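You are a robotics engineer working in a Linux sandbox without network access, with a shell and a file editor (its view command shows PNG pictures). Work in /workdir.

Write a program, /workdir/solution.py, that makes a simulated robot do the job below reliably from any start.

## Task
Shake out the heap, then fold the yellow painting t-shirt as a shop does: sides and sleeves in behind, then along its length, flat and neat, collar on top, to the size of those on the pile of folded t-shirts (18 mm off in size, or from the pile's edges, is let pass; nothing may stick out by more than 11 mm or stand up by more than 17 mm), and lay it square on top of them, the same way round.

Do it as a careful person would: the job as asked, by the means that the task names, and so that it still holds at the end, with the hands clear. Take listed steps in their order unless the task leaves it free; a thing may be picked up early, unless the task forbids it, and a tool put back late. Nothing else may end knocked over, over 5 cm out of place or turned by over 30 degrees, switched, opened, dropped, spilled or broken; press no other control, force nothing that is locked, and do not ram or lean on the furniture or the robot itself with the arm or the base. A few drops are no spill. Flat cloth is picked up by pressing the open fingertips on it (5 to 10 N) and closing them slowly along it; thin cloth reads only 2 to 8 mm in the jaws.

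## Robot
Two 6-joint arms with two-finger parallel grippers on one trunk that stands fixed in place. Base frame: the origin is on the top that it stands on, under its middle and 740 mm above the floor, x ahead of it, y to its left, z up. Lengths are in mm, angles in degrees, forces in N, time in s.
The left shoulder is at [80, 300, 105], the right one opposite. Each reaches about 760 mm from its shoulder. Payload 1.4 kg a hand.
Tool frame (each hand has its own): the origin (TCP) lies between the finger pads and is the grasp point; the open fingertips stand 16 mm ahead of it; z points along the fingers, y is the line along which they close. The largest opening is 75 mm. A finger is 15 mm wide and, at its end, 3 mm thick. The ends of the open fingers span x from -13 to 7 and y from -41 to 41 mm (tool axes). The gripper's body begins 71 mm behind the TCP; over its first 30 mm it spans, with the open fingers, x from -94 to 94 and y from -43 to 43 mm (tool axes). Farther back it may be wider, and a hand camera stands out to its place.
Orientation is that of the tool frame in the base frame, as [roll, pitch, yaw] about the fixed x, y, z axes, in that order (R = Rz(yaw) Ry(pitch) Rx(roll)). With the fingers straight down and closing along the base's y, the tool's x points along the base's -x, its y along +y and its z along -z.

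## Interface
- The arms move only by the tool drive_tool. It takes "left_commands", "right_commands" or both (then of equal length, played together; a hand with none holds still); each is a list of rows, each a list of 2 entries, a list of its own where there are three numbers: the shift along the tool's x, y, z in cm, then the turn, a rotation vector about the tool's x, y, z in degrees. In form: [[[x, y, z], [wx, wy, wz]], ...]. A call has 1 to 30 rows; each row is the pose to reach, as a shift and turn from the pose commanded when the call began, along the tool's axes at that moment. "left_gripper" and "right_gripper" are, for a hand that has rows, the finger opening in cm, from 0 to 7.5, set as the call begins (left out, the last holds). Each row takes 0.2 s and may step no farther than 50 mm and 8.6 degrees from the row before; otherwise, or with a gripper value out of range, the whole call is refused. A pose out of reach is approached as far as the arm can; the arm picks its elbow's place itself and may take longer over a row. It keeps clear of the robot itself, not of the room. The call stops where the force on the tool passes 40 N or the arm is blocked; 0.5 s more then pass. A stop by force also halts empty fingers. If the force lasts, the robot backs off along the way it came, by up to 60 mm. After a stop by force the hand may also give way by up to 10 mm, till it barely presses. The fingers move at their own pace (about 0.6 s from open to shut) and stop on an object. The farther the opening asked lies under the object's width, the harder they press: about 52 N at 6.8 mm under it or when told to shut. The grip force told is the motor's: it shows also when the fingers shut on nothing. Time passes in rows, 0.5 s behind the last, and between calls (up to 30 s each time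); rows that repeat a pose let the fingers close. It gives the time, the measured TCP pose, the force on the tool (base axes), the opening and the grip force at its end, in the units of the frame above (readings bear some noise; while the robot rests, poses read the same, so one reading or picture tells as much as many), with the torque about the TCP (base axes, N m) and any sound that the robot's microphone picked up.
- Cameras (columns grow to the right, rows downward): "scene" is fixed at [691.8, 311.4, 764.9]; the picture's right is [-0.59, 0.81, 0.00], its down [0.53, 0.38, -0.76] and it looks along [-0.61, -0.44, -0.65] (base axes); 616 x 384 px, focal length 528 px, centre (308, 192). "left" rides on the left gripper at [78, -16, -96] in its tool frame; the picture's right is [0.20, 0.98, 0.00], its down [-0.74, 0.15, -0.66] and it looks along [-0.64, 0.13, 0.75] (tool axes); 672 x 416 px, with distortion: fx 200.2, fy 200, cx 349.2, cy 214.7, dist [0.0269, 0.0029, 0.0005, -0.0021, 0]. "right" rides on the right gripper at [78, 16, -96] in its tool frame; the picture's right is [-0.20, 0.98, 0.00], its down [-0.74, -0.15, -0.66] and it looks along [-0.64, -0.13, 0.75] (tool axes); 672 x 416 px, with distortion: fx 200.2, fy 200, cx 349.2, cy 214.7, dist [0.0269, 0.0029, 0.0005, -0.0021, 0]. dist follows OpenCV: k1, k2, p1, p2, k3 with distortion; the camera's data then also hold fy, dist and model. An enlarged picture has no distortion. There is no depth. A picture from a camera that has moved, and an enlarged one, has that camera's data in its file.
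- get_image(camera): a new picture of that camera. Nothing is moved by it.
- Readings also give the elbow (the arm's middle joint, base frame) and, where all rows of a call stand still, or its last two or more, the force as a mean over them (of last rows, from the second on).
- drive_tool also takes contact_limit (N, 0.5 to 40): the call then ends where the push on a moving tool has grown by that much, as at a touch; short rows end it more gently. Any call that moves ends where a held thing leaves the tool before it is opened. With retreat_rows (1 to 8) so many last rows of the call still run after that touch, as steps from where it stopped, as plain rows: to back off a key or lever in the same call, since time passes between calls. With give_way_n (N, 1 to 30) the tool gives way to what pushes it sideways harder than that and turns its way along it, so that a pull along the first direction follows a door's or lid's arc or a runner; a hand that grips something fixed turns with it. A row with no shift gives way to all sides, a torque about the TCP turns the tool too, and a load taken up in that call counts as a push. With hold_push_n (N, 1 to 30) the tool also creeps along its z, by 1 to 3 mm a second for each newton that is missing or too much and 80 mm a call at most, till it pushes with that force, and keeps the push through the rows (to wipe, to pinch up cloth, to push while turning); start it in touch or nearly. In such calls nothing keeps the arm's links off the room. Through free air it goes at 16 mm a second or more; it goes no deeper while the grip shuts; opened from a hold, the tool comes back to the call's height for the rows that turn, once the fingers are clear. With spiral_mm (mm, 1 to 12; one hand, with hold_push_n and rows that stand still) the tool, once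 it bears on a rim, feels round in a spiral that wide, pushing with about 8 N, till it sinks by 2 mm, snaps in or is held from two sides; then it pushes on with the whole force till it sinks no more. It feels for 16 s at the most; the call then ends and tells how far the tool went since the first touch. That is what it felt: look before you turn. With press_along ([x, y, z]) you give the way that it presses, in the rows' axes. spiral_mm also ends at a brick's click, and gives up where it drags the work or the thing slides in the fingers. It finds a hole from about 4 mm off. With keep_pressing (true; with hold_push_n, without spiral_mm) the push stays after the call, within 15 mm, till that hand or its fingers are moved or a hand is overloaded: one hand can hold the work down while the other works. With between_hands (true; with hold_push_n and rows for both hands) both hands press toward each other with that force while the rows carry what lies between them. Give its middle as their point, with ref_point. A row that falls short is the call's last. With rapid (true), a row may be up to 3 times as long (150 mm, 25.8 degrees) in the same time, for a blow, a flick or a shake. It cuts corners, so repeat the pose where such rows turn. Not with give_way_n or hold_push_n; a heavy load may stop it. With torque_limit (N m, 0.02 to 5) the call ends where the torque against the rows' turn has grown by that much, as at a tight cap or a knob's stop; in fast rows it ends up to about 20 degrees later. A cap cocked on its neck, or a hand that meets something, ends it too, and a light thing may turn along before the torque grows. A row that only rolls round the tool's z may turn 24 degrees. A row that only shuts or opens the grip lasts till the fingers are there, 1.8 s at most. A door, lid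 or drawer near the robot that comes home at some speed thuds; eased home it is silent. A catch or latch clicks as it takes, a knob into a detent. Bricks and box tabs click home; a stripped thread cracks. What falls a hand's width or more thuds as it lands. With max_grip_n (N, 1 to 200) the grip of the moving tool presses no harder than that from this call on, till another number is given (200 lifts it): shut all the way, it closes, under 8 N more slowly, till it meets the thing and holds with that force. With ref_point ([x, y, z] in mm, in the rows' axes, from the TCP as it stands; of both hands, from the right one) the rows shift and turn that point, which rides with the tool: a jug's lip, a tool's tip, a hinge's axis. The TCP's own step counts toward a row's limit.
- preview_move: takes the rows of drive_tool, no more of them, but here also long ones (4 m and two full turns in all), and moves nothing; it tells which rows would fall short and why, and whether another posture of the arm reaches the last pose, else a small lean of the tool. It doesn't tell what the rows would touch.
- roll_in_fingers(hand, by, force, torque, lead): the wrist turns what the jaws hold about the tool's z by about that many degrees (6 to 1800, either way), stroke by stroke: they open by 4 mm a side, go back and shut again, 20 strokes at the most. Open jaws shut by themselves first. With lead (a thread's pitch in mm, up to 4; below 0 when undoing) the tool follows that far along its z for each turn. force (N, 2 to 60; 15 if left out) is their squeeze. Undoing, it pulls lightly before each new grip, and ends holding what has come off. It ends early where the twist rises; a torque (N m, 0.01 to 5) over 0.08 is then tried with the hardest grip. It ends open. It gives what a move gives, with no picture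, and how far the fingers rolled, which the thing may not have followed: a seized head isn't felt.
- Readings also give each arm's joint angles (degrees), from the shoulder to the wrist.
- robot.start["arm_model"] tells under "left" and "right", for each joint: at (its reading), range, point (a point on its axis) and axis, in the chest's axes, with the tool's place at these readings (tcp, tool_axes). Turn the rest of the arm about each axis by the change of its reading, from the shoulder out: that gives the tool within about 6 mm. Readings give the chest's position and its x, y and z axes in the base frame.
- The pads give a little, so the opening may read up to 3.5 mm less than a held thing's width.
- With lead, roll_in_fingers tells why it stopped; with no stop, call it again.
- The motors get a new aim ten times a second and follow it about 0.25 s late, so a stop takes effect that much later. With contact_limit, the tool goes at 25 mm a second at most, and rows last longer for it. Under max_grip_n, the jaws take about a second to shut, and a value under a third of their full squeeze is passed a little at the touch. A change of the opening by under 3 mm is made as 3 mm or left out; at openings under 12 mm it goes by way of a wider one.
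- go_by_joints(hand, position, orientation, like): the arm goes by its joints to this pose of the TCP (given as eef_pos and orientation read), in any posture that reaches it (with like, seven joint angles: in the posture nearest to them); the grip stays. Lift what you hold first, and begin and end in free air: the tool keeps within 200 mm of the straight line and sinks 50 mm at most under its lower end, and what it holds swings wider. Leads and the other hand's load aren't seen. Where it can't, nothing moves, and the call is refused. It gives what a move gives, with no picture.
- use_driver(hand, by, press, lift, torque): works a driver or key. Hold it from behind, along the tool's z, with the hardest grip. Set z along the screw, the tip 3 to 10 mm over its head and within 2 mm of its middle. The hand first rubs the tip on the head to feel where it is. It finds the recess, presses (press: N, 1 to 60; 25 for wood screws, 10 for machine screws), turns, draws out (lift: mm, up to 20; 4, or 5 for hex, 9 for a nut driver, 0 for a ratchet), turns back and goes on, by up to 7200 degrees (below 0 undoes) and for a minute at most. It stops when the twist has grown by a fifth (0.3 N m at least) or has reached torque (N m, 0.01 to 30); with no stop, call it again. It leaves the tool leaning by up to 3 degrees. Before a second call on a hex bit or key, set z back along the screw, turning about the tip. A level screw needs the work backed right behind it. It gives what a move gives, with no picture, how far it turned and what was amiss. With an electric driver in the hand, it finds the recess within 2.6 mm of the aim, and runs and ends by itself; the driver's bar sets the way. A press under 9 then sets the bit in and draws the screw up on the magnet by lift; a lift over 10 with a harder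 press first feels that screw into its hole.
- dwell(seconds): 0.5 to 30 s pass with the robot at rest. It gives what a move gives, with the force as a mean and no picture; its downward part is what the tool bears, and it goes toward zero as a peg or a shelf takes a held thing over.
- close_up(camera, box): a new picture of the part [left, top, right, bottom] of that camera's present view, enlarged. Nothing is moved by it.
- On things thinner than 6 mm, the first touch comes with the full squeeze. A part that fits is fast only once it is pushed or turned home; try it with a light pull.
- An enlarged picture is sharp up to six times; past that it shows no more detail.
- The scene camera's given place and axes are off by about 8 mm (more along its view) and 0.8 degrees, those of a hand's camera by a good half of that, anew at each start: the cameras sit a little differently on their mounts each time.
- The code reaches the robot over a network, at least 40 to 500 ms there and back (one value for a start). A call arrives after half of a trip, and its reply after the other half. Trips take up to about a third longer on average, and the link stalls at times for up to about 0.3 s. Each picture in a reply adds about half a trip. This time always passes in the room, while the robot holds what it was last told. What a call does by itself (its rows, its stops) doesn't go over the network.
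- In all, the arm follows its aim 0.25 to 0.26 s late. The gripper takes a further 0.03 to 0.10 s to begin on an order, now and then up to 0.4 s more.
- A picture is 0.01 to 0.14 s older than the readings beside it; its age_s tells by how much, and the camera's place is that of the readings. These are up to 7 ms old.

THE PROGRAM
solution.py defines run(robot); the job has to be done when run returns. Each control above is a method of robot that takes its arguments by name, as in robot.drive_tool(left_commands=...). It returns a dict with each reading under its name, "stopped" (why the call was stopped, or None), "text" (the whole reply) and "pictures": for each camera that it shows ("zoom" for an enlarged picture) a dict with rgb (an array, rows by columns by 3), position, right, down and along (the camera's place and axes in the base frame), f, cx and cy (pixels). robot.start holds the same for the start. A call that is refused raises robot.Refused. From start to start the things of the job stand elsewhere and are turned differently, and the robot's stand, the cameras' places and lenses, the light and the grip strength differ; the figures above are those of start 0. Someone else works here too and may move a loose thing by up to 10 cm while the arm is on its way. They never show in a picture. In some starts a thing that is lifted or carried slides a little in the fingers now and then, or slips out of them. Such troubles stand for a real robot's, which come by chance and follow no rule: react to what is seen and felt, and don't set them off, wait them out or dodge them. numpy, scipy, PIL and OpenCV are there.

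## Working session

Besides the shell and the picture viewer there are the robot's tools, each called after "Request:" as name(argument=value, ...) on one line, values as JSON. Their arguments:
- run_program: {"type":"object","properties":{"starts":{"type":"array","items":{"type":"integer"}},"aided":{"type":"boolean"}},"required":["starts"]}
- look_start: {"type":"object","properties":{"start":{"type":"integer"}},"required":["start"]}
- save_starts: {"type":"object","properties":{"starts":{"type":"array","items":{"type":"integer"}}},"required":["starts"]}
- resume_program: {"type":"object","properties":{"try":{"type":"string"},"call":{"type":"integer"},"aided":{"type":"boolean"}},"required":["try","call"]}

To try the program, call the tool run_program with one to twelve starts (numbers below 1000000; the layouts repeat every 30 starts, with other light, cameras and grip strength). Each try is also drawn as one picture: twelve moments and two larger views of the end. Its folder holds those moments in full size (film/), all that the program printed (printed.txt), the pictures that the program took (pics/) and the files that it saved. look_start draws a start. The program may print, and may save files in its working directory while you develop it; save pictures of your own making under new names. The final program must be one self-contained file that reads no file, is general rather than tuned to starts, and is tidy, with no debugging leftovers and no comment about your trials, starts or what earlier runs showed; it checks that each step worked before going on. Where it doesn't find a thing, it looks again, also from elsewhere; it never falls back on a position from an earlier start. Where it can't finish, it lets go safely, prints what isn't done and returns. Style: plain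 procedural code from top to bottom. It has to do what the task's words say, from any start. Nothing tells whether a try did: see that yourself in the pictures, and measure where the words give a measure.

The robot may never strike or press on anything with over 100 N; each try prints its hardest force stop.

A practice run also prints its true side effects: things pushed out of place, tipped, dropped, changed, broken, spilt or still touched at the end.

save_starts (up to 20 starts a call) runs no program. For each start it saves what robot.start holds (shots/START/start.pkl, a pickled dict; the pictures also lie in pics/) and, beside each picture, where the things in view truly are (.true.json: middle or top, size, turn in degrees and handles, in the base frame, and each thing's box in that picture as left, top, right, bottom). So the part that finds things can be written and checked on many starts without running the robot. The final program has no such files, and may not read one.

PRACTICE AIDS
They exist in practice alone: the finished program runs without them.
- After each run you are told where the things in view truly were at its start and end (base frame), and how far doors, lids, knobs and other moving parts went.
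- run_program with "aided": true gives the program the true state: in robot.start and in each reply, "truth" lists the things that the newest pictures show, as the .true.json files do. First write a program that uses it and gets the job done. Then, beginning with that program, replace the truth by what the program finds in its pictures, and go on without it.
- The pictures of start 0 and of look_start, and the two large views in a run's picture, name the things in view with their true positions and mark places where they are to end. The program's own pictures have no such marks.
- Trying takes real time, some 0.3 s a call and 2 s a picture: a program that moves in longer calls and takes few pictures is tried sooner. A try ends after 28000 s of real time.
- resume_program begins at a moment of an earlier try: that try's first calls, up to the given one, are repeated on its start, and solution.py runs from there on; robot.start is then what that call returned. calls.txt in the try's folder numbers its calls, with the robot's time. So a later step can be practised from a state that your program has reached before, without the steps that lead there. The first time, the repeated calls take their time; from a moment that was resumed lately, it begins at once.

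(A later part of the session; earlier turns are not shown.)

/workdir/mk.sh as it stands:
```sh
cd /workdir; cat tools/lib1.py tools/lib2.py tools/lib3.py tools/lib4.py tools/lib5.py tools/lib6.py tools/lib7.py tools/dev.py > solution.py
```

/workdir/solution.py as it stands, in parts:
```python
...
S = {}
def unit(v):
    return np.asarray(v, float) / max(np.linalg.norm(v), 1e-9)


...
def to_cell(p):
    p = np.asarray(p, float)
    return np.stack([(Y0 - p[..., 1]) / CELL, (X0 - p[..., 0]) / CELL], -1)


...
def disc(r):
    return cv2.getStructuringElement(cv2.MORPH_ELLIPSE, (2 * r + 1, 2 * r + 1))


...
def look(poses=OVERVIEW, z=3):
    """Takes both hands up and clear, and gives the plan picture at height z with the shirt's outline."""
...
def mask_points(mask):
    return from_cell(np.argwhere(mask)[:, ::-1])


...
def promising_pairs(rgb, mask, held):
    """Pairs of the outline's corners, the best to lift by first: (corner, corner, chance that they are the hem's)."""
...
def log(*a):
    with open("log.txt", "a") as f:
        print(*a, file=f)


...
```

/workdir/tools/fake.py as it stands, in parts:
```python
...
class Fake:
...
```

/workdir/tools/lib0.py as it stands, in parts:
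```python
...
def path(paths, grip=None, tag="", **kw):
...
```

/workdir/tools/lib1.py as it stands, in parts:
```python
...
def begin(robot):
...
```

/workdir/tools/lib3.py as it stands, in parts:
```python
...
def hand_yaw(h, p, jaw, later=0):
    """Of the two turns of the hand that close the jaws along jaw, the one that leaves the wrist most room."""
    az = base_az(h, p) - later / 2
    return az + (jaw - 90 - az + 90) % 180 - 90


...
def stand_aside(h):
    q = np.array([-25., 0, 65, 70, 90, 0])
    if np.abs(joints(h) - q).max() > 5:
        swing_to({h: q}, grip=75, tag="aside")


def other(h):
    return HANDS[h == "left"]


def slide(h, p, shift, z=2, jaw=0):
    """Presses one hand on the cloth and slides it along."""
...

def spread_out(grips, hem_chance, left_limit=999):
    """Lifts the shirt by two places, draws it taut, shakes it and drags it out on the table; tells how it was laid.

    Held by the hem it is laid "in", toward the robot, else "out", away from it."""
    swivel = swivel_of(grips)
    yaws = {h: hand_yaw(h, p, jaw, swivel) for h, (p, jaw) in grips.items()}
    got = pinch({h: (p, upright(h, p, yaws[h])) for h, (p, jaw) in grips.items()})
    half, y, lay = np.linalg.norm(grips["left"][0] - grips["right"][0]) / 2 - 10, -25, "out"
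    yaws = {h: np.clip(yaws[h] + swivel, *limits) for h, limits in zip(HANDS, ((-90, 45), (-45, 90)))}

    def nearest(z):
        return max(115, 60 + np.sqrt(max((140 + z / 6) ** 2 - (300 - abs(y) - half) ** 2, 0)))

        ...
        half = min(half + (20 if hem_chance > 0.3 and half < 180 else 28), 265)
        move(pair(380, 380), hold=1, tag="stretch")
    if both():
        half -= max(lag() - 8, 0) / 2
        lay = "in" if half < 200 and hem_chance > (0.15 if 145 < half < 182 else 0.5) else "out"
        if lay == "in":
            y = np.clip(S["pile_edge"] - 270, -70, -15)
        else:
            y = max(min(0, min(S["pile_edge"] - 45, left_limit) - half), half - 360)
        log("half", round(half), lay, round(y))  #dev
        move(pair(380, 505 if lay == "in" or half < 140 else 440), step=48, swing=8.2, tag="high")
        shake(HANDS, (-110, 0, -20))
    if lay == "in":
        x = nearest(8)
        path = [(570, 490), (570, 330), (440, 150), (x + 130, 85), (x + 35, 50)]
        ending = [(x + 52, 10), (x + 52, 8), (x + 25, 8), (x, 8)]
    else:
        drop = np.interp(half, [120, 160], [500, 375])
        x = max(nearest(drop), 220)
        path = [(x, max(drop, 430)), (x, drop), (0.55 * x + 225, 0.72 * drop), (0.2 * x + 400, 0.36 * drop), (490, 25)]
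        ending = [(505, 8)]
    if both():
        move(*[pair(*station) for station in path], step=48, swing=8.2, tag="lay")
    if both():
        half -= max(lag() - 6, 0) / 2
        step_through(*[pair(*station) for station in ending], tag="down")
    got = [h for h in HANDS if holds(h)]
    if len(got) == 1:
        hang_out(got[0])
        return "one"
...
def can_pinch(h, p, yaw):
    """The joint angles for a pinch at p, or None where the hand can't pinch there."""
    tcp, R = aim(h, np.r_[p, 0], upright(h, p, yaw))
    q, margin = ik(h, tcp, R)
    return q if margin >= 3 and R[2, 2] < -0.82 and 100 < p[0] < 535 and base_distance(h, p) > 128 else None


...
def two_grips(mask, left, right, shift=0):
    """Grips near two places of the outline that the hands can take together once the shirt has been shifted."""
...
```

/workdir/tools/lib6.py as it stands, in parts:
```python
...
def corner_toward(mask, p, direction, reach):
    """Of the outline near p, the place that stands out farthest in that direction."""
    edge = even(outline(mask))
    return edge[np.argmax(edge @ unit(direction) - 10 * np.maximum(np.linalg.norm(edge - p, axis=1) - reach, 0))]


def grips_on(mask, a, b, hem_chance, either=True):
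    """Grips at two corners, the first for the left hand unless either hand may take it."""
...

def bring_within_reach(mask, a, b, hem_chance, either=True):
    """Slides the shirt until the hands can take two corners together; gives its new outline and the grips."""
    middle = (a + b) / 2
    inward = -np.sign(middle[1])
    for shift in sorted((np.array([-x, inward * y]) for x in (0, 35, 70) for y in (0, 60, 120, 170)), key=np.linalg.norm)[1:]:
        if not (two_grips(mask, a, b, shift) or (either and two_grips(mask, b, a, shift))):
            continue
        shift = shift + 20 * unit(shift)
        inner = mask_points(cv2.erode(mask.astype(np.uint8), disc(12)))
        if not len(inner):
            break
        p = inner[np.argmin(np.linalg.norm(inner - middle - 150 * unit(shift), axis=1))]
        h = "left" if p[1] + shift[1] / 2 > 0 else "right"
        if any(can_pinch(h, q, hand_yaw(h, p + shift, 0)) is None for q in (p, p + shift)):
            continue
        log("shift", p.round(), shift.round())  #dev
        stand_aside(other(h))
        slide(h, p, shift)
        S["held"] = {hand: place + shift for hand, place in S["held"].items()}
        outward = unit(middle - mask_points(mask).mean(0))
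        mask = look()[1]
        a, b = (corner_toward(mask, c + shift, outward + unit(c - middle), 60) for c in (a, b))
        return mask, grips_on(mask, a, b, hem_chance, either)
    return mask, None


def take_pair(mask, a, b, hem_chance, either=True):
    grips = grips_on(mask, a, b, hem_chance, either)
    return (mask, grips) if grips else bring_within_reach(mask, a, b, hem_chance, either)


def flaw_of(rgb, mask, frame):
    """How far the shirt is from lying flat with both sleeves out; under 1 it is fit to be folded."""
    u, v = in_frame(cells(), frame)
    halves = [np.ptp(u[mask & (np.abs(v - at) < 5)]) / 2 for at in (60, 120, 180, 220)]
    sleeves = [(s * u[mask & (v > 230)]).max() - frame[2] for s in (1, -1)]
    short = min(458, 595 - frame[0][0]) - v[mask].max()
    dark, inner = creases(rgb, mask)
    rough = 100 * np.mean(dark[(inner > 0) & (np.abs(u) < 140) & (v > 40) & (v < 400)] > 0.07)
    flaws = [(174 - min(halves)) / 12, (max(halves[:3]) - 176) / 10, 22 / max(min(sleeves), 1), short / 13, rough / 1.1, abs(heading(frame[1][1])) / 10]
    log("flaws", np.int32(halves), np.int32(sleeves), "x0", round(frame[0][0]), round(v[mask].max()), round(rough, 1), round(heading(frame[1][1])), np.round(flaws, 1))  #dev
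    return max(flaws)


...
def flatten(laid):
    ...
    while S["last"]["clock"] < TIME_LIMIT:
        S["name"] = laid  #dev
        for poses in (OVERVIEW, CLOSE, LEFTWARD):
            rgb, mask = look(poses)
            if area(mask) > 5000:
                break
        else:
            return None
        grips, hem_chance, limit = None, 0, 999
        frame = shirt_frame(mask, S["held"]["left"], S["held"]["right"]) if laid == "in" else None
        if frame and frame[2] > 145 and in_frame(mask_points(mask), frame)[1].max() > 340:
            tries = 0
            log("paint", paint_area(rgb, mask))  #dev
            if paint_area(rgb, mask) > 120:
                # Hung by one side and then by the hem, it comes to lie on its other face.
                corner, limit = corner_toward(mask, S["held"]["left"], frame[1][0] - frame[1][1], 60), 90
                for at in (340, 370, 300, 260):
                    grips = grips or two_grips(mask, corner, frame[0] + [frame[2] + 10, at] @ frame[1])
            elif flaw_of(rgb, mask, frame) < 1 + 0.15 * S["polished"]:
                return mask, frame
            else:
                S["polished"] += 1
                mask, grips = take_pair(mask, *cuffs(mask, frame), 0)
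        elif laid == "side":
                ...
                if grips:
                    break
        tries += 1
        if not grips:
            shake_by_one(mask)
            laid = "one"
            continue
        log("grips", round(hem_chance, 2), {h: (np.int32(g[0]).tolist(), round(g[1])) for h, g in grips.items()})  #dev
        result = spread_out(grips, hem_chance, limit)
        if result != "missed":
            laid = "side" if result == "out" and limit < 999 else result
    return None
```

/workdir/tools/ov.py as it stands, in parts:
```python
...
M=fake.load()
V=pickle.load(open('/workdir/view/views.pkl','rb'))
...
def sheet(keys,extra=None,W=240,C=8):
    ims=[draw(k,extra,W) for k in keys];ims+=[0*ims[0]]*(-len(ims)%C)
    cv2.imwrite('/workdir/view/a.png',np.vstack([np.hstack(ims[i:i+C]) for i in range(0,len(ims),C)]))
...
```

View /workdir/view/a.png

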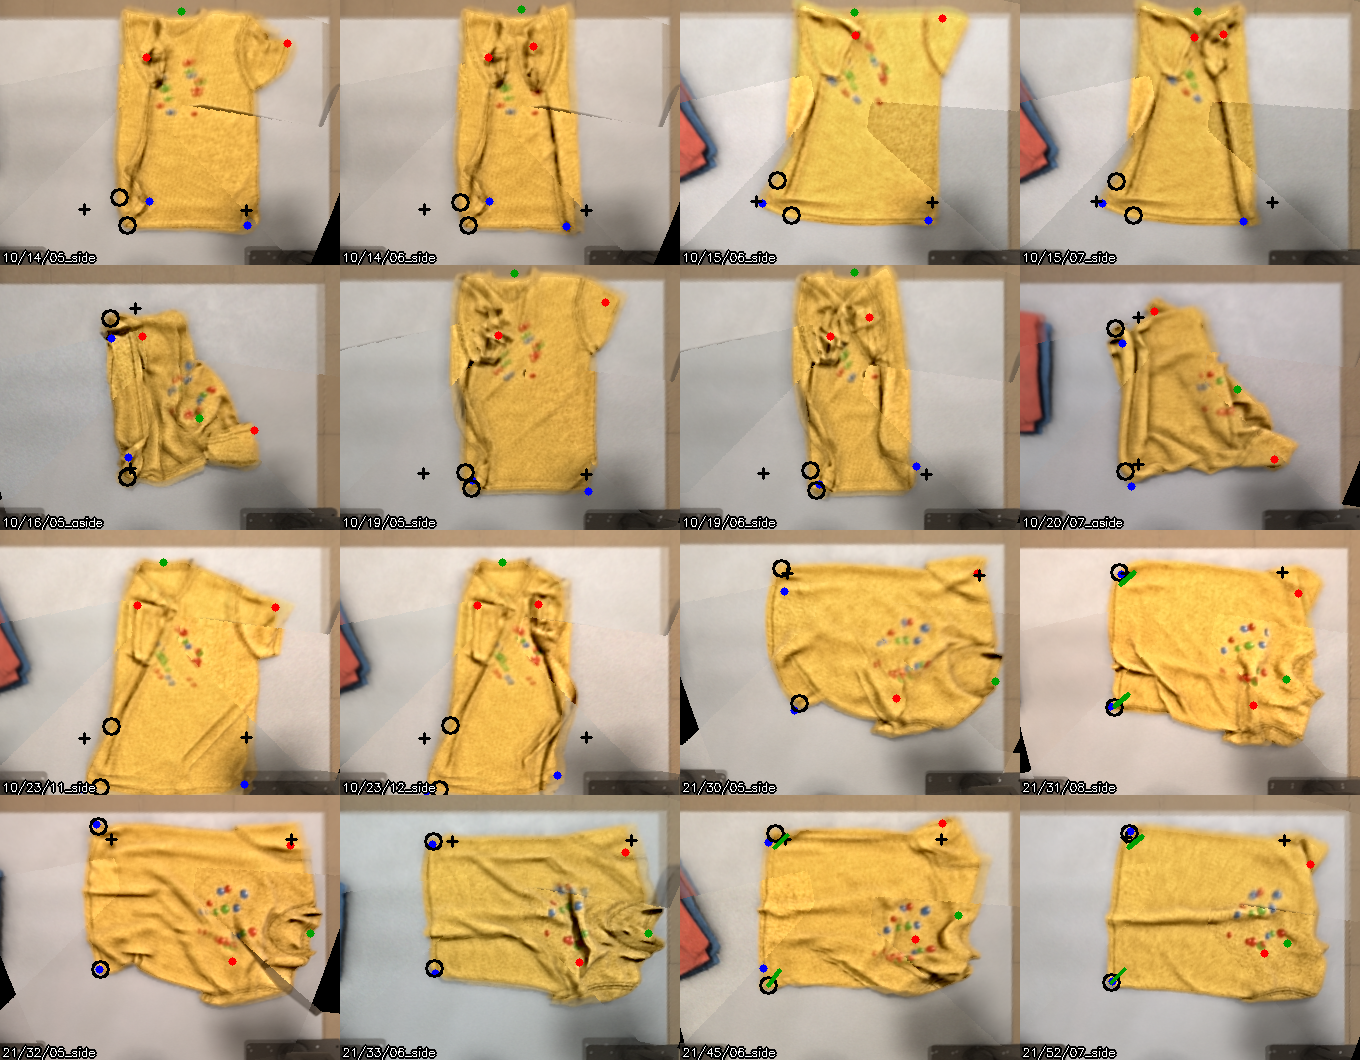

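```bash
cd /workdir; cat > /tmp/sd2.py <<'E'
import sys;sys.path.insert(0,'/workdir/tools')
from ov import *
import fake,os
os.makedirs('/tmp/f_start0',exist_ok=True);os.chdir('/tmp/f_start0')
M.begin(fake.Fake(M,0))
ks=[k for k in V if k.endswith('side') and k.startswith('021')]
for x in (430,455,480,505):
    row=[]
    for y in (60,80,100,120,140,160,180):
        n=0
        for k in ks:
            d=V[k];mask=d['mask'];far=d['held']['left']
            a,b=M.corner_toward(mask, far - [290, 0], [-1, 0.8], 110), M.corner_toward(mask, far, [1, 1], 60)
            n+=bool(M.two_grips(mask,a,b,np.array([x,y])-far))
        row.append(n)
    print(x,row)
print([V[k]['held'] for k in ks])
E
python3 /tmp/sd2.py
```

```text
430 [4, 4, 5, 5, 5, 5, 6]
455 [2, 4, 5, 5, 5, 5, 4]
480 [2, 3, 5, 5, 5, 3, 2]
505 [3, 3, 5, 4, 3, 2, 1]
[{'left': array([502.97440521,  74.43468256]), 'right': array([ 499.01972655, -309.90628763])}, {'left': array([502.85309796,  77.1595592 ]), 'right': array([ 504.29172049, -235.75101266])}, {'left': array([501.33725595,  66.38385041]), 'right': array([ 500.57185673, -293.60620579])}, {'left': array([496.99544486,  65.63781992]), 'right': array([ 499.49190502, -293.46122427])}, {'left': array([501.87678639,  79.06156031]), 'right': array([ 501.82261489, -232.88841273])}, {'left': array([504.34225756,  77.88131332]), 'right': array([ 499.35931523, -238.19913501])}]
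```

```bash
cd /workdir; python3 - <<'E'
import re
p='tools/lib3.py';s=open(p).read()
s=s.replace('''def spread_out(grips, hem_chance, left_limit=999):
    """Lifts the shirt by two places, draws it taut, shakes it and drags it out on the table; tells how it was laid.

    Held by the hem it is laid "in", toward the robot, else "out", away from it."""''','''def spread_out(grips, hem_chance, by_side=False):
    """Lifts the shirt by two places, draws it taut, shakes it and drags it out on the table; tells how it was laid.

    Held by the hem it is laid "in", toward the robot, else "out", away from it."""''')
s=s.replace('''min(S["pile_edge"] - 45, left_limit) - half)''','''min(S["pile_edge"] - 45, 130 if by_side else 999) - half)''')
s=s.replace('''        x = max(nearest(drop), 220)
        path = [(x, max(drop, 430)), (x, drop), (0.55 * x + 225, 0.72 * drop), (0.2 * x + 400, 0.36 * drop), (490, 25)]
        ending = [(505, 8)]
''','''        x, far = max(nearest(drop), 185 if by_side else 220), 465 if by_side else 505
        path = [(x, max(drop, 430))] + [(x + s * (far - x), t * drop) for s, t in ((0, 1), (0.45, 0.72), (0.8, 0.36))] + [(far - 15, 25)]
        ending = [(far, 8)]
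''')
open(p,'w').write(s)
p='tools/lib6.py';s=open(p).read()
old=s[s.index('def bring_within_reach'):s.index('def take_pair')]
new='''def shift_for(mask, a, b, either):
    """The shortest slide after which the hands can take two corners together: (hand, where to press, shift)."""
    inner, y = mask_points(cv2.erode(mask.astype(np.uint8), disc(12))), mask_points(mask)[:, 1]
    shifts = sorted((np.array([dx, dy]) for dx in (0, -35, -70) for dy in (0, -45, 45, -90, 90, -135, 135, -180, 180)), key=np.linalg.norm)
    for shift in shifts[1:] if len(inner) else []:
        if (shift[1] > 0 and y.max() + shift[1] > S["pile_edge"] - 15) or (shift[1] < 0 and y.min() + shift[1] < -420):
            continue
        if two_grips(mask, a, b, shift) or (either and two_grips(mask, b, a, shift)):
            shift = shift + 20 * unit(shift)
            for p in inner[np.argsort(np.linalg.norm(inner - (a + b) / 2 - 150 * unit(shift), axis=1))[:3000:150]]:
                h = "left" if p[1] + shift[1] / 2 > 0 else "right"
                if all(can_pinch(h, q, hand_yaw(h, p + shift, 0)) is not None for q in (p, p + shift)):
                    return h, p, shift
    return None


def take_pair(mask, a, b, hem_chance, either=True):
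    """Grips at two corners, if need be after sliding the shirt to where the hands have room; gives its outline as well."""
    for attempt in range(3):
        grips = grips_on(mask, a, b, hem_chance, either)
        plan = not grips and attempt < 2 and shift_for(mask, a, b, either)
        if not plan:
            return mask, grips
        h, p, shift = plan
        log("shift", p.round(), shift.round())  #dev
        stand_aside(other(h))
        slide(h, p, shift)
        S["held"] = {hand: place + shift for hand, place in S["held"].items()}
        middle = (a + b) / 2
        outward = unit(middle - mask_points(mask).mean(0))
        mask = look()[1]
        a, b = (corner_toward(mask, c + shift, outward + unit(c - middle), 60) for c in (a, b))


'''
s=s.replace(old,new)
old=s[s.rindex('def take_pair'):s.index('def flaw_of')]
s=s.replace(old,'')
s=s.replace("grips, hem_chance, limit = None, 0, 999","grips, hem_chance, by_side = None, 0, False")
s=s.replace('corner, limit = corner_toward(mask, S["held"]["left"], frame[1][0] - frame[1][1], 60), 90','corner, by_side = corner_toward(mask, S["held"]["left"], frame[1][0] - frame[1][1], 60), True')
s=s.replace("spread_out(grips, hem_chance, limit)","spread_out(grips, hem_chance, by_side)").replace('result == "out" and limit < 999','result == "out" and by_side')
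open(p,'w').write(s)
E
sh mk.sh; grep -n "def take_pair\|bring_within" solution.py
cat > /tmp/sd3.py <<'E'
import sys,time;sys.path.insert(0,'/workdir/tools')
from ov import *
import fake,os
os.makedirs('/tmp/f_start0',exist_ok=True);os.chdir('/tmp/f_start0')
M.begin(fake.Fake(M,0));M.S['pile_edge']=230
res={}
for k,d in V.items():
    if not k.startswith('021') or not k.endswith(('out','side')) or not d['held'] or len(d['held'])<2 or d['mask'].sum()*4<30000: continue
    mask=d['mask'];t=time.time()
    if k.endswith('side'):
        far=d['held']['left'];a,b=M.corner_toward(mask, far - [290, 0], [-1, 0.8], 110), M.corner_toward(mask, far, [1, 1], 60);hc=1;either=False
    else:
        a,b,hc=M.promising_pairs(d['rgb'],d['mask'],d['held'])[0];either=True
    g=M.grips_on(mask,a,b,hc,either)
    if g: continue
    t1=time.time();pl=M.shift_for(mask,a,b,either)
    print(k,round(hc,2),a.round(),b.round(),pl and (pl[0],pl[1].round(),pl[2].round()),round(t1-t,1),round(time.time()-t1,1))
    res[k]=(pl,a,b)
def extra(im,d,k):
    g,a,b=res[k]
    for p in (a,b): cv2.circle(im,tuple(np.int32(M.to_cell(p))),8,(0,0,0),2)
    if g: cv2.arrowedLine(im,tuple(np.int32(M.to_cell(g[1]))),tuple(np.int32(M.to_cell(g[1]+g[2]))),(0,160,0),3)
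sheet(list(res),extra,W=270,C=5)
E
python3 /tmp/sd3.py
```

```text
943:def take_pair(mask, a, b, hem_chance, either=True):
021/27/09_out 0.0 [532. 179.] [219. 143.] ('right', array([376.,  10.]), array([  0., -65.])) 1.0 0.1
021/28/05_out 0.25 [511. 229.] [215. 156.] ('left', array([270.,  74.]), array([-47., -61.])) 0.7 0.2
021/28/08_out 0.0 [498. 221.] [214. 151.] ('left', array([242., 134.]), array([-90.,   0.])) 0.9 0.2
021/29/03_out 0.08 [ 274. -210.] [ 502. -320.] None 0.5 0.7
021/30/05_side 1 [243.  52.] [514.  87.] ('left', array([326.,  74.]), array([-82., 106.])) 0.0 0.4
021/32/05_side 1 [241.  89.] [527.  93.] ('left', array([392.,  96.]), array([ 0., 65.])) 0.0 0.1
021/32/06_out 0.63 [514. 230.] [247. 210.] ('left', array([288., 102.]), array([-47., -61.])) 0.9 0.2
021/32/08_out 0.44 [502. 206.] [230. 106.] ('right', array([366.,   6.]), array([  0., -65.])) 0.9 0.1
021/32/10_out 0.04 [523. 205.] [194. 162.] ('left', array([358.,  34.]), array([  0., -65.])) 0.9 0.1
021/33/06_side 1 [243. 102.] [497. 103.] ('left', array([376.,  94.]), array([ 0., 65.])) 0.0 0.1
021/33/07_out 0.64 [518. 220.] [256. 182.] None 0.8 0.8
021/33/08_out 0.56 [515. 194.] [256. 235.] ('left', array([270., 202.]), array([-55.,   0.])) 1.0 0.1
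021/33/09_out 0.63 [517. 215.] [221. 128.] ('right', array([368.,  22.]), array([  0., -65.])) 0.9 0.1
021/33/10_out 0.09 [501. 226.] [207. 137.] ('right', array([354.,  32.]), array([  0., -65.])) 0.7 0.1
```

View /workdir/view/a.png

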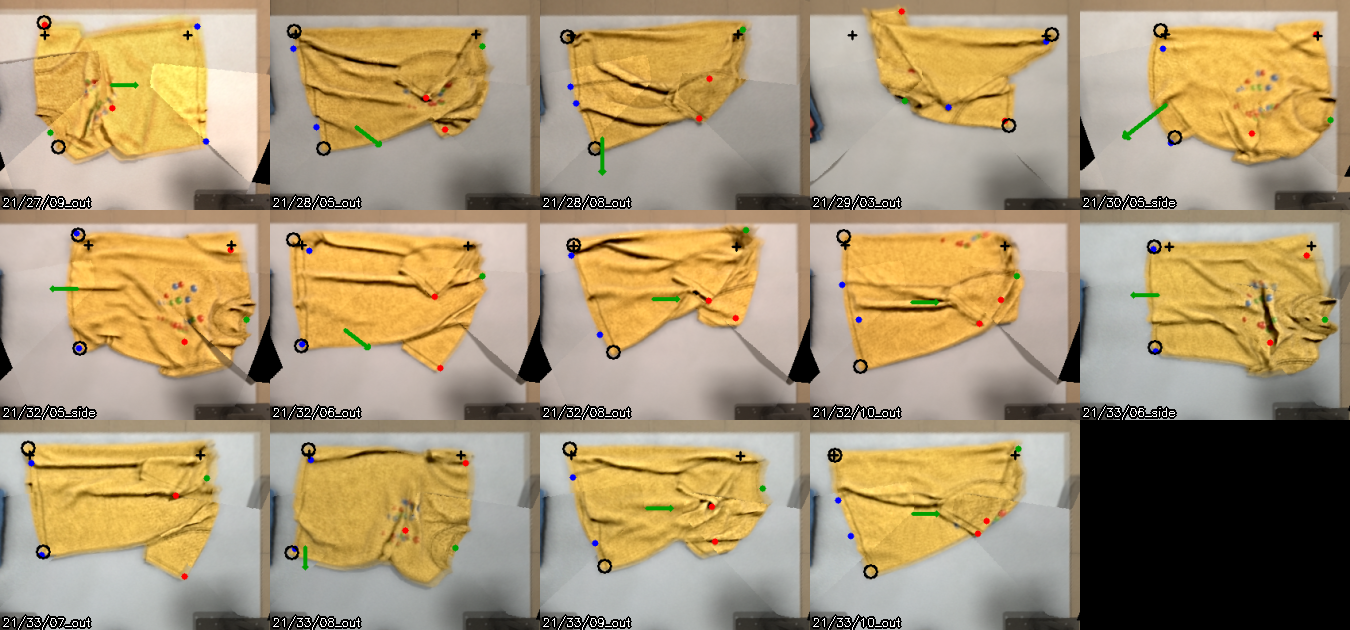

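```bash
cd /workdir; python3 tools/dry.py 32 '021_start32/0[1-6]*.pkl' 2>&1 | tail; grep -n "grips\|shift\|half\|RESULT\|END\|Trace\|Error\|##" /tmp/f_start32/log.txt | cut -c1-150 | head -50
```

```text
32 clock 382.5999999999997 [346.0, 387.0] -4.0
11:## picture 021_start32/01_heap
24:## picture 021_start32/02_one
27:grips 0.0 {'left': ([330, 164], -83), 'right': ([336, -166], 72)}
35:half 208 out 0
43:## picture 021_start32/03_out
46:grips 0.73 {'left': ([229, 221], -8), 'right': ([184, -43], -8)}
56:half 208 out 0
64:## picture 021_start32/04_in
68:grips 0 {'left': ([127, 102], -49), 'right': ([475, 89], 133)}
75:half 188 out -58
83:## picture 021_start32/05_side
86:shift [392.  96.] [ 0. 65.]
93:## picture 021_start32/06_out
96:shift [292.  94.] [-47. -61.]
103:## picture 021_start29/01_heap
116:## picture 021_start29/02_one
119:grips 0.0 {'left': ([306, 166], -59), 'right': ([320, -166], 53)}
127:half 209 out 0
135:## picture 021_start29/03_out
138:shift [ 300. -146.] [-82. 106.]
145:## picture 021_start29/04_out
148:grips 0.0 {'left': ([486, 129], -173), 'right': ([281, -151], 68)}
155:half 188 out 0
163:## picture 021_start29/05_in
190:## picture 021_start29/06_body
203:## picture 021_start29/06_body
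215:## picture 021_start29/06_body
228:## picture 021_start29/07_st_sides
242:## picture 021_start29/09_st_length
285:RESULT 2.049218925434971 382.5999999999997
286:END 382.5999999999997 14:12:22
```

Request:
run_program(starts=[34,35,36,37,38,39,40,41,42,43,44,46], aided=true)

```text
start 34: the program ran to its end; ended at 428 s after 262 calls; force stops 0; side effects: none; picture: runs/023_start34/film.png
truly, at the start (base frame, mm): yellow painting t-shirt middle [225.0, 79.0, 35.0], its own corners (two of the hem, then the upper outer ends) [[220.0, -2.0, 2.0], [202.0, 74.0, 1.0], [323.0, 96.0, 1.0], [152.0, 18.0, 3.0]], the middle of its top edge [278.0, 170.0, 2.0], 17% lying open; folded red t-shirt middle [377.0, 358.0, 31.0], turned 81.0 degrees; folded blue t-shirt middle [368.0, 362.0, 10.0], turned 79.0 degrees
truly, at the end (base frame, mm): yellow painting t-shirt middle [316.0, -86.0, 18.0], its own corners (two of the hem, then the upper outer ends) [[365.0, -127.0, 6.0], [372.0, -200.0, 2.0], [307.0, -268.0, 3.0], [299.0, 137.0, 5.0]], the middle of its top edge [261.0, -31.0, 14.0], 34% lying open; folded red t-shirt middle [377.0, 358.0, 31.0], turned 81.0 degrees; folded blue t-shirt middle [368.0, 362.0, 10.0], turned 79.0 degrees

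start 35: the program ran to its end; ended at 410 s after 257 calls; force stops 0; side effects: none; picture: runs/023_start35/film.png
truly, at the start (base frame, mm): yellow painting t-shirt middle [225.0, 79.0, 35.0], its own corners (two of the hem, then the upper outer ends) [[220.0, -2.0, 2.0], [202.0, 74.0, 1.0], [323.0, 96.0, 1.0], [152.0, 18.0, 3.0]], the middle of its top edge [278.0, 170.0, 2.0], 17% lying open; folded red t-shirt middle [380.0, 424.0, 31.0], turned 89.0 degrees; folded blue t-shirt middle [371.0, 422.0, 10.0], turned 86.0 degrees
truly, at the end (base frame, mm): yellow painting t-shirt middle [478.0, 16.0, 14.0], its own corners (two of the hem, then the upper outer ends) [[365.0, 2.0, 2.0], [491.0, -258.0, 2.0], [335.0, -95.0, 8.0], [472.0, 237.0, 6.0]], the middle of its top edge [476.0, 80.0, 4.0], 34% lying open; folded red t-shirt middle [380.0, 424.0, 31.0], turned 89.0 degrees; folded blue t-shirt middle [371.0, 422.0, 10.0], turned 86.0 degrees

start 36: the program ran to its end; ended at 417 s after 230 calls; force stops 0; side effects: none; picture: runs/023_start36/film.png
truly, at the start (base frame, mm): yellow painting t-shirt middle [225.0, 79.0, 35.0], its own corners (two of the hem, then the upper outer ends) [[220.0, -2.0, 2.0], [202.0, 74.0, 1.0], [323.0, 96.0, 1.0], [152.0, 18.0, 3.0]], the middle of its top edge [278.0, 170.0, 2.0], 17% lying open; folded red t-shirt middle [323.0, 410.0, 31.0], turned 82.0 degrees; folded blue t-shirt middle [314.0, 414.0, 10.0], turned 79.0 degrees
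truly, at the end (base frame, mm): yellow painting t-shirt middle [266.0, -109.0, 13.0], its own corners (two of the hem, then the upper outer ends) [[99.0, 124.0, 5.0], [116.0, -160.0, 2.0], [471.0, -184.0, 1.0], [140.0, -173.0, 1.0]], the middle of its top edge [365.0, -205.0, 28.0], 41% lying open; folded blue t-shirt middle [314.0, 414.0, 10.0], turned 79.0 degrees; folded red t-shirt middle [323.0, 410.0, 31.0], turned 82.0 degrees

start 37: the program ran to its end; ended at 427 s after 217 calls; force stops 0; side effects: none; picture: runs/023_start37/film.png
truly, at the start (base frame, mm): yellow painting t-shirt middle [245.0, 61.0, 35.0], its own corners (two of the hem, then the upper outer ends) [[250.0, 142.0, 2.0], [268.0, 66.0, 1.0], [147.0, 44.0, 1.0], [318.0, 122.0, 3.0]], the middle of its top edge [192.0, -30.0, 2.0], 17% lying open; folded red t-shirt middle [367.0, 352.0, 31.0], turned 87.0 degrees; folded blue t-shirt middle [358.0, 352.0, 10.0], turned 84.0 degrees
truly, at the end (base frame, mm): yellow painting t-shirt middle [466.0, -75.0, 12.0], its own corners (two of the hem, then the upper outer ends) [[509.0, 201.0, 2.0], [345.0, -16.0, 16.0], [524.0, -312.0, 6.0], [319.0, 18.0, 7.0]], the middle of its top edge [447.0, -231.0, 2.0], 36% lying open; folded red t-shirt middle [367.0, 352.0, 31.0], turned 87.0 degrees; folded blue t-shirt middle [358.0, 352.0, 10.0], turned 84.0 degrees

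start 38: the program ran to its end; ended at 424 s after 259 calls; force stops 0; side effects: none; picture: runs/023_start38/film.png
truly, at the start (base frame, mm): yellow painting t-shirt middle [225.0, 79.0, 35.0], its own corners (two of the hem, then the upper outer ends) [[220.0, -2.0, 2.0], [202.0, 74.0, 1.0], [323.0, 96.0, 1.0], [152.0, 18.0, 3.0]], the middle of its top edge [278.0, 170.0, 2.0], 17% lying open; folded red t-shirt middle [331.0, 463.0, 31.0], turned 91.0 degrees; folded blue t-shirt middle [322.0, 458.0, 10.0], turned 89.0 degrees
truly, at the end (base frame, mm): yellow painting t-shirt middle [285.0, 17.0, 6.0], its own corners (two of the hem, then the upper outer ends) [[569.0, 133.0, 1.0], [481.0, -195.0, 12.0], [147.0, -182.0, 9.0], [278.0, 212.0, 3.0]], the middle of its top edge [170.0, 82.0, 11.0], 79% lying open; folded blue t-shirt middle [322.0, 458.0, 10.0], turned 89.0 degrees; folded red t-shirt middle [331.0, 463.0, 31.0], turned 91.0 degrees

start 39: the program ran to its end; ended at 402 s after 218 calls; force stops 0; side effects: none; picture: runs/023_start39/film.png
truly, at the start (base frame, mm): yellow painting t-shirt middle [225.0, 79.0, 35.0], its own corners (two of the hem, then the upper outer ends) [[220.0, -2.0, 2.0], [202.0, 74.0, 1.0], [323.0, 96.0, 1.0], [152.0, 18.0, 3.0]], the middle of its top edge [278.0, 170.0, 2.0], 17% lying open; folded red t-shirt middle [368.0, 426.0, 31.0], turned 94.0 degrees; folded blue t-shirt middle [357.0, 419.0, 10.0], turned 92.0 degrees
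truly, at the end (base frame, mm): yellow painting t-shirt middle [332.0, -24.0, 18.0], its own corners (two of the hem, then the upper outer ends) [[195.0, 67.0, 32.0], [323.0, 202.0, 2.0], [288.0, 13.0, 1.0], [320.0, -287.0, 1.0]], the middle of its top edge [427.0, -50.0, 2.0], 40% lying open; folded red t-shirt middle [368.0, 426.0, 31.0], turned 94.0 degrees; folded blue t-shirt middle [357.0, 419.0, 10.0], turned 92.0 degrees

start 40: the program ran to its end; ended at 424 s after 247 calls; force stops 0; side effects: none; picture: runs/023_start40/film.png
truly, at the start (base frame, mm): yellow painting t-shirt middle [245.0, 61.0, 35.0], its own corners (two of the hem, then the upper outer ends) [[250.0, 142.0, 2.0], [268.0, 66.0, 1.0], [147.0, 44.0, 1.0], [318.0, 122.0, 3.0]], the middle of its top edge [192.0, -30.0, 2.0], 17% lying open; folded red t-shirt middle [310.0, 400.0, 31.0], turned 100.0 degrees; folded blue t-shirt middle [298.0, 388.0, 10.0], turned 97.0 degrees
truly, at the end (base frame, mm): yellow painting t-shirt middle [480.0, 32.0, 17.0], its own corners (two of the hem, then the upper outer ends) [[403.0, 232.0, 2.0], [526.0, 199.0, 29.0], [478.0, -174.0, 11.0], [494.0, 190.0, 20.0]], the middle of its top edge [437.0, -73.0, 2.0], 29% lying open; folded red t-shirt middle [310.0, 400.0, 31.0], turned 100.0 degrees; folded blue t-shirt middle [298.0, 388.0, 10.0], turned 97.0 degrees

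start 41: the program ran to its end; ended at 417 s after 239 calls; force stops 0; side effects: none; picture: runs/023_start41/film.png
truly, at the start (base frame, mm): yellow painting t-shirt middle [225.0, 79.0, 35.0], its own corners (two of the hem, then the upper outer ends) [[220.0, -2.0, 2.0], [202.0, 74.0, 1.0], [323.0, 96.0, 1.0], [152.0, 18.0, 3.0]], the middle of its top edge [278.0, 170.0, 2.0], 17% lying open; folded red t-shirt middle [336.0, 338.0, 31.0], turned 88.0 degrees; folded blue t-shirt middle [327.0, 337.0, 10.0], turned 86.0 degrees
truly, at the end (base frame, mm): yellow painting t-shirt middle [376.0, -77.0, 13.0], its own corners (two of the hem, then the upper outer ends) [[488.0, 70.0, 7.0], [337.0, 115.0, 9.0], [213.0, -3.0, 1.0], [481.0, -289.0, 7.0]], the middle of its top edge [293.0, -242.0, 6.0], 55% lying open; folded red t-shirt middle [336.0, 338.0, 31.0], turned 88.0 degrees; folded blue t-shirt middle [327.0, 337.0, 10.0], turned 86.0 degrees

start 42: the program ran to its end; ended at 470 s after 259 calls; force stops 0; side effects: none; picture: runs/023_start42/film.png
truly, at the start (base frame, mm): yellow painting t-shirt middle [245.0, 61.0, 35.0], its own corners (two of the hem, then the upper outer ends) [[250.0, 142.0, 2.0], [268.0, 66.0, 1.0], [147.0, 44.0, 1.0], [318.0, 122.0, 3.0]], the middle of its top edge [192.0, -30.0, 2.0], 17% lying open; folded red t-shirt middle [330.0, 361.0, 31.0], turned 79.0 degrees; folded blue t-shirt middle [321.0, 365.0, 10.0], turned 76.0 degrees
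truly, at the end (base frame, mm): yellow painting t-shirt middle [361.0, -35.0, 15.0], its own corners (two of the hem, then the upper outer ends) [[285.0, -108.0, 12.0], [292.0, -39.0, 10.0], [323.0, 48.0, 9.0], [369.0, -153.0, 1.0]], the middle of its top edge [237.0, -28.0, 2.0], 29% lying open; folded red t-shirt middle [330.0, 361.0, 31.0], turned 79.0 degrees; folded blue t-shirt middle [321.0, 365.0, 10.0], turned 76.0 degrees

start 43: the program ran to its end; ended at 402 s after 224 calls; force stops 0; side effects: none; picture: runs/023_start43/film.png
truly, at the start (base frame, mm): yellow painting t-shirt middle [225.0, 79.0, 35.0], its own corners (two of the hem, then the upper outer ends) [[220.0, -2.0, 2.0], [202.0, 74.0, 1.0], [323.0, 96.0, 1.0], [152.0, 18.0, 3.0]], the middle of its top edge [278.0, 170.0, 2.0], 17% lying open; folded red t-shirt middle [368.0, 339.0, 31.0], turned 77.0 degrees; folded blue t-shirt middle [358.0, 341.0, 10.0], turned 75.0 degrees
truly, at the end (base frame, mm): yellow painting t-shirt middle [331.0, -19.0, 17.0], its own corners (two of the hem, then the upper outer ends) [[314.0, -254.0, 2.0], [241.0, -84.0, 27.0], [265.0, 144.0, 24.0], [292.0, -152.0, 6.0]], the middle of its top edge [309.0, -20.0, 2.0], 31% lying open; folded red t-shirt middle [368.0, 339.0, 31.0], turned 77.0 degrees; folded blue t-shirt middle [358.0, 341.0, 10.0], turned 75.0 degrees

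start 44: the program ran to its end; ended at 422 s after 222 calls; force stops 0; side effects: none; picture: runs/023_start44/film.png
truly, at the start (base frame, mm): yellow painting t-shirt middle [245.0, 61.0, 35.0], its own corners (two of the hem, then the upper outer ends) [[250.0, 142.0, 2.0], [268.0, 66.0, 1.0], [147.0, 44.0, 1.0], [318.0, 122.0, 3.0]], the middle of its top edge [192.0, -30.0, 2.0], 17% lying open; folded red t-shirt middle [336.0, 415.0, 31.0], turned 93.0 degrees; folded blue t-shirt middle [325.0, 409.0, 10.0], turned 91.0 degrees
truly, at the end (base frame, mm): yellow painting t-shirt middle [324.0, -18.0, 17.0], its own corners (two of the hem, then the upper outer ends) [[311.0, -296.0, 9.0], [320.0, -17.0, 50.0], [414.0, 119.0, 1.0], [345.0, -49.0, 1.0]], the middle of its top edge [267.0, 128.0, 24.0], 33% lying open; folded red t-shirt middle [336.0, 415.0, 31.0], turned 93.0 degrees; folded blue t-shirt middle [325.0, 409.0, 10.0], turned 91.0 degrees

start 46: the program ran to its end; ended at 420 s after 224 calls; force stops 0; side effects: none; picture: runs/023_start46/film.png
truly, at the start (base frame, mm): yellow painting t-shirt middle [245.0, 61.0, 35.0], its own corners (two of the hem, then the upper outer ends) [[250.0, 142.0, 2.0], [268.0, 66.0, 1.0], [147.0, 44.0, 1.0], [318.0, 122.0, 3.0]], the middle of its top edge [192.0, -30.0, 2.0], 17% lying open; folded red t-shirt middle [325.0, 445.0, 31.0], turned 74.0 degrees; folded blue t-shirt middle [316.0, 446.0, 10.0], turned 71.0 degrees
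truly, at the end (base frame, mm): yellow painting t-shirt middle [329.0, -83.0, 23.0], its own corners (two of the hem, then the upper outer ends) [[260.0, 68.0, 2.0], [380.0, 0.0, 1.0], [300.0, -18.0, 1.0], [341.0, -216.0, 6.0]], the middle of its top edge [293.0, -160.0, 2.0], 27% lying open; folded red t-shirt middle [325.0, 445.0, 31.0], turned 74.0 degrees; folded blue t-shirt middle [316.0, 446.0, 10.0], turned 71.0 degrees
```

```bash
cd /workdir; for s in 34 35 36 37 38 39 40 41 42 43 44 46; do echo "== $s: $(grep -c STOP runs/023_start$s/log.txt) stops; $(grep -c Traceback runs/023_start$s/log.txt) tb; $(grep VIEW runs/023_start$s/log.txt | awk '{printf "%s ", $3}')"; done; grep -h -A12 Traceback runs/023_start*/log.txt | head -40; grep -h "PILE" runs/023_start*/log.txt; cat tools/sheet.py
```

```text
== 34: 0 stops; 0 tb; heap one out out out in one out out out out out out out one out out 
== 35: 0 stops; 0 tb; heap one out in side one out in side one out out out one out out 
== 36: 2 stops; 0 tb; heap one out in one one out out out one out out out out 
== 37: 1 stops; 0 tb; heap one out out out out one out in out out in one 
== 38: 1 stops; 0 tb; heap one out one out out one out out one out out one out out in 
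== 39: 0 stops; 0 tb; heap one out out out out one out out out out out one 
== 40: 0 stops; 0 tb; heap one out out out out one out out out out out one out out 
== 41: 0 stops; 0 tb; heap one out out out out out one out out in side one out in 
== 42: 0 stops; 0 tb; heap one out out dropped out out one out in out in out in body sleeve sides length 
== 43: 0 stops; 0 tb; heap one out out in side one out in side one out out out 
== 44: 0 stops; 0 tb; heap one out in side one out out in side one out in side 
== 46: 0 stops; 0 tb; heap one out out out out one out in side one out out out 
PILE [388. 359.] -7.7 [200.8 230.6] true ([377.0, 358.0, 31.0], -9.0)
PILE [382. 433.] -0.7 [198.8 233. ] true ([380.0, 424.0, 31.0], -1.0)
PILE [322. 421.] -7.8 [202.  230.2] true ([323.0, 410.0, 31.0], -8.0)
PILE [365. 357.] -2.9 [206.6 233.6] true ([367.0, 352.0, 31.0], -3.0)
PILE [339. 459.] 4.2 [190.8 217.8] true ([331.0, 463.0, 31.0], 1.0)
PILE [358. 438.] 5.3 [194.4 232.4] true ([368.0, 426.0, 31.0], 4.0)
PILE [309. 399.] 10.8 [197.2 231.8] true ([310.0, 400.0, 31.0], 10.0)
PILE [337. 330.] 1.0 [190.6 236.8] true ([336.0, 338.0, 31.0], -2.0)
PILE [328. 361.] -10.2 [197.4 233.8] true ([330.0, 361.0, 31.0], -11.0)
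PILE [366. 341.] -10.9 [196.4 229.2] true ([368.0, 339.0, 31.0], -13.0)
PILE [338. 418.] 3.9 [202.4 232.6] true ([336.0, 415.0, 31.0], 3.0)
PILE [333. 433.] -2.1 [179.8 242. ] true ([325.0, 445.0, 31.0], -16.0)
"""sheet.py run [starts] : one row of plan views per start"""
import sys,glob,cv2,numpy as np,os
run=sys.argv[1];W=int(os.environ.get('W',200));first=int(os.environ.get('F',0));last=int(os.environ.get('L',99))
ds=sorted(glob.glob(f'/workdir/runs/{run}_start*'),key=lambda d:int(d.split('start')[-1].split('_')[0]))
if sys.argv[2:]: ds=[d for d in ds if d.split('start')[-1].split('_')[0] in sys.argv[2:]]
rows=[]
for d in ds:
    fs=sorted(glob.glob(d+'/[0-9][0-9]_*.png'));fs=fs[first:last]
    r=[]
    for f in fs:
        im=cv2.imread(f);im=cv2.resize(im,(W,int(W*.825)),interpolation=cv2.INTER_AREA)
        cv2.putText(im,d.split('start')[-1]+' '+os.path.basename(f)[:-4],(2,11),0,.4,(0,0,0),3);cv2.putText(im,d.split('start')[-1]+' '+os.path.basename(f)[:-4],(2,11),0,.4,(255,255,255),1);r.append(im)
    rows.append(r)
if os.environ.get('C'):
    c=int(os.environ['C']);a=sum(rows,[]);rows=[a[i:i+c] for i in range(0,len(a),c)]
n=max(map(len,rows));z=np.zeros((int(W*.825),W,3),np.uint8)
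cv2.imwrite('/workdir/view/a.png',np.vstack([np.hstack(r+[z]*(n-len(r))) for r in rows if r]))
```

```bash
cd /workdir; grep -h "flaws\|paint\|body\|sleeve\|STRIP\|PACKET\|length\|==" /dev/null $(for s in 34 35 36 37 38 39 40 41 42 43 44 46; do echo runs/023_start$s/log.txt; done) -H | grep -v VIEW | sed 's/runs.023_start//; s/.log.txt//' | cut -c1-200
```

```text
35:paint 664.0
35:paint 884.0
36:paint 748.0
37:paint 232.0
41:paint 776.0
41:paint 696.0
42:paint 0.0
42:flaws [172 179 178 173] [43 90] x0 161 415 0.0 4 [0.1 0.4 0.5 1.4 0.  0.4]
42:paint 0.0
42:flaws [172 176 177 173] [39 71] x0 154 421 0.1 4 [0.1 0.2 0.6 1.5 0.1 0.4]
42:paint 0.0
42:flaws [173 178 177 173] [31 84] x0 158 424 0.0 6 [0.1 0.2 0.7 1.  0.  0.6]
42:body [ 58 -52] 4 len 476 [[70, 75, 79, 83, 85, 92, 118], [77, 78, 79, 80, 81, 92, 156]] []
42:sleeve left 96 [ 96 105 106 105 102  97  92]
42:sleeve right 90 [83 81 79 81 86 88 91]
42:STRIP [396 -19] 2 [183 271] [ 10. 201.]
42:length 467 held 451 skew -4 end 253
42:PACKET [351 -41] 8 [212 241] [18.  8.] 656.0
43:paint 972.0
43:paint 856.0
44:paint 364.0
44:paint 268.0
44:paint 372.0
46:paint 676.0
```

```bash
cd /workdir; W=170 F=1 L=12 python3 tools/sheet.py 023; python3 -c "
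import cv2;print(cv2.imread('view/a.png').shape)"
```

```text
(1680, 1870, 3)
```

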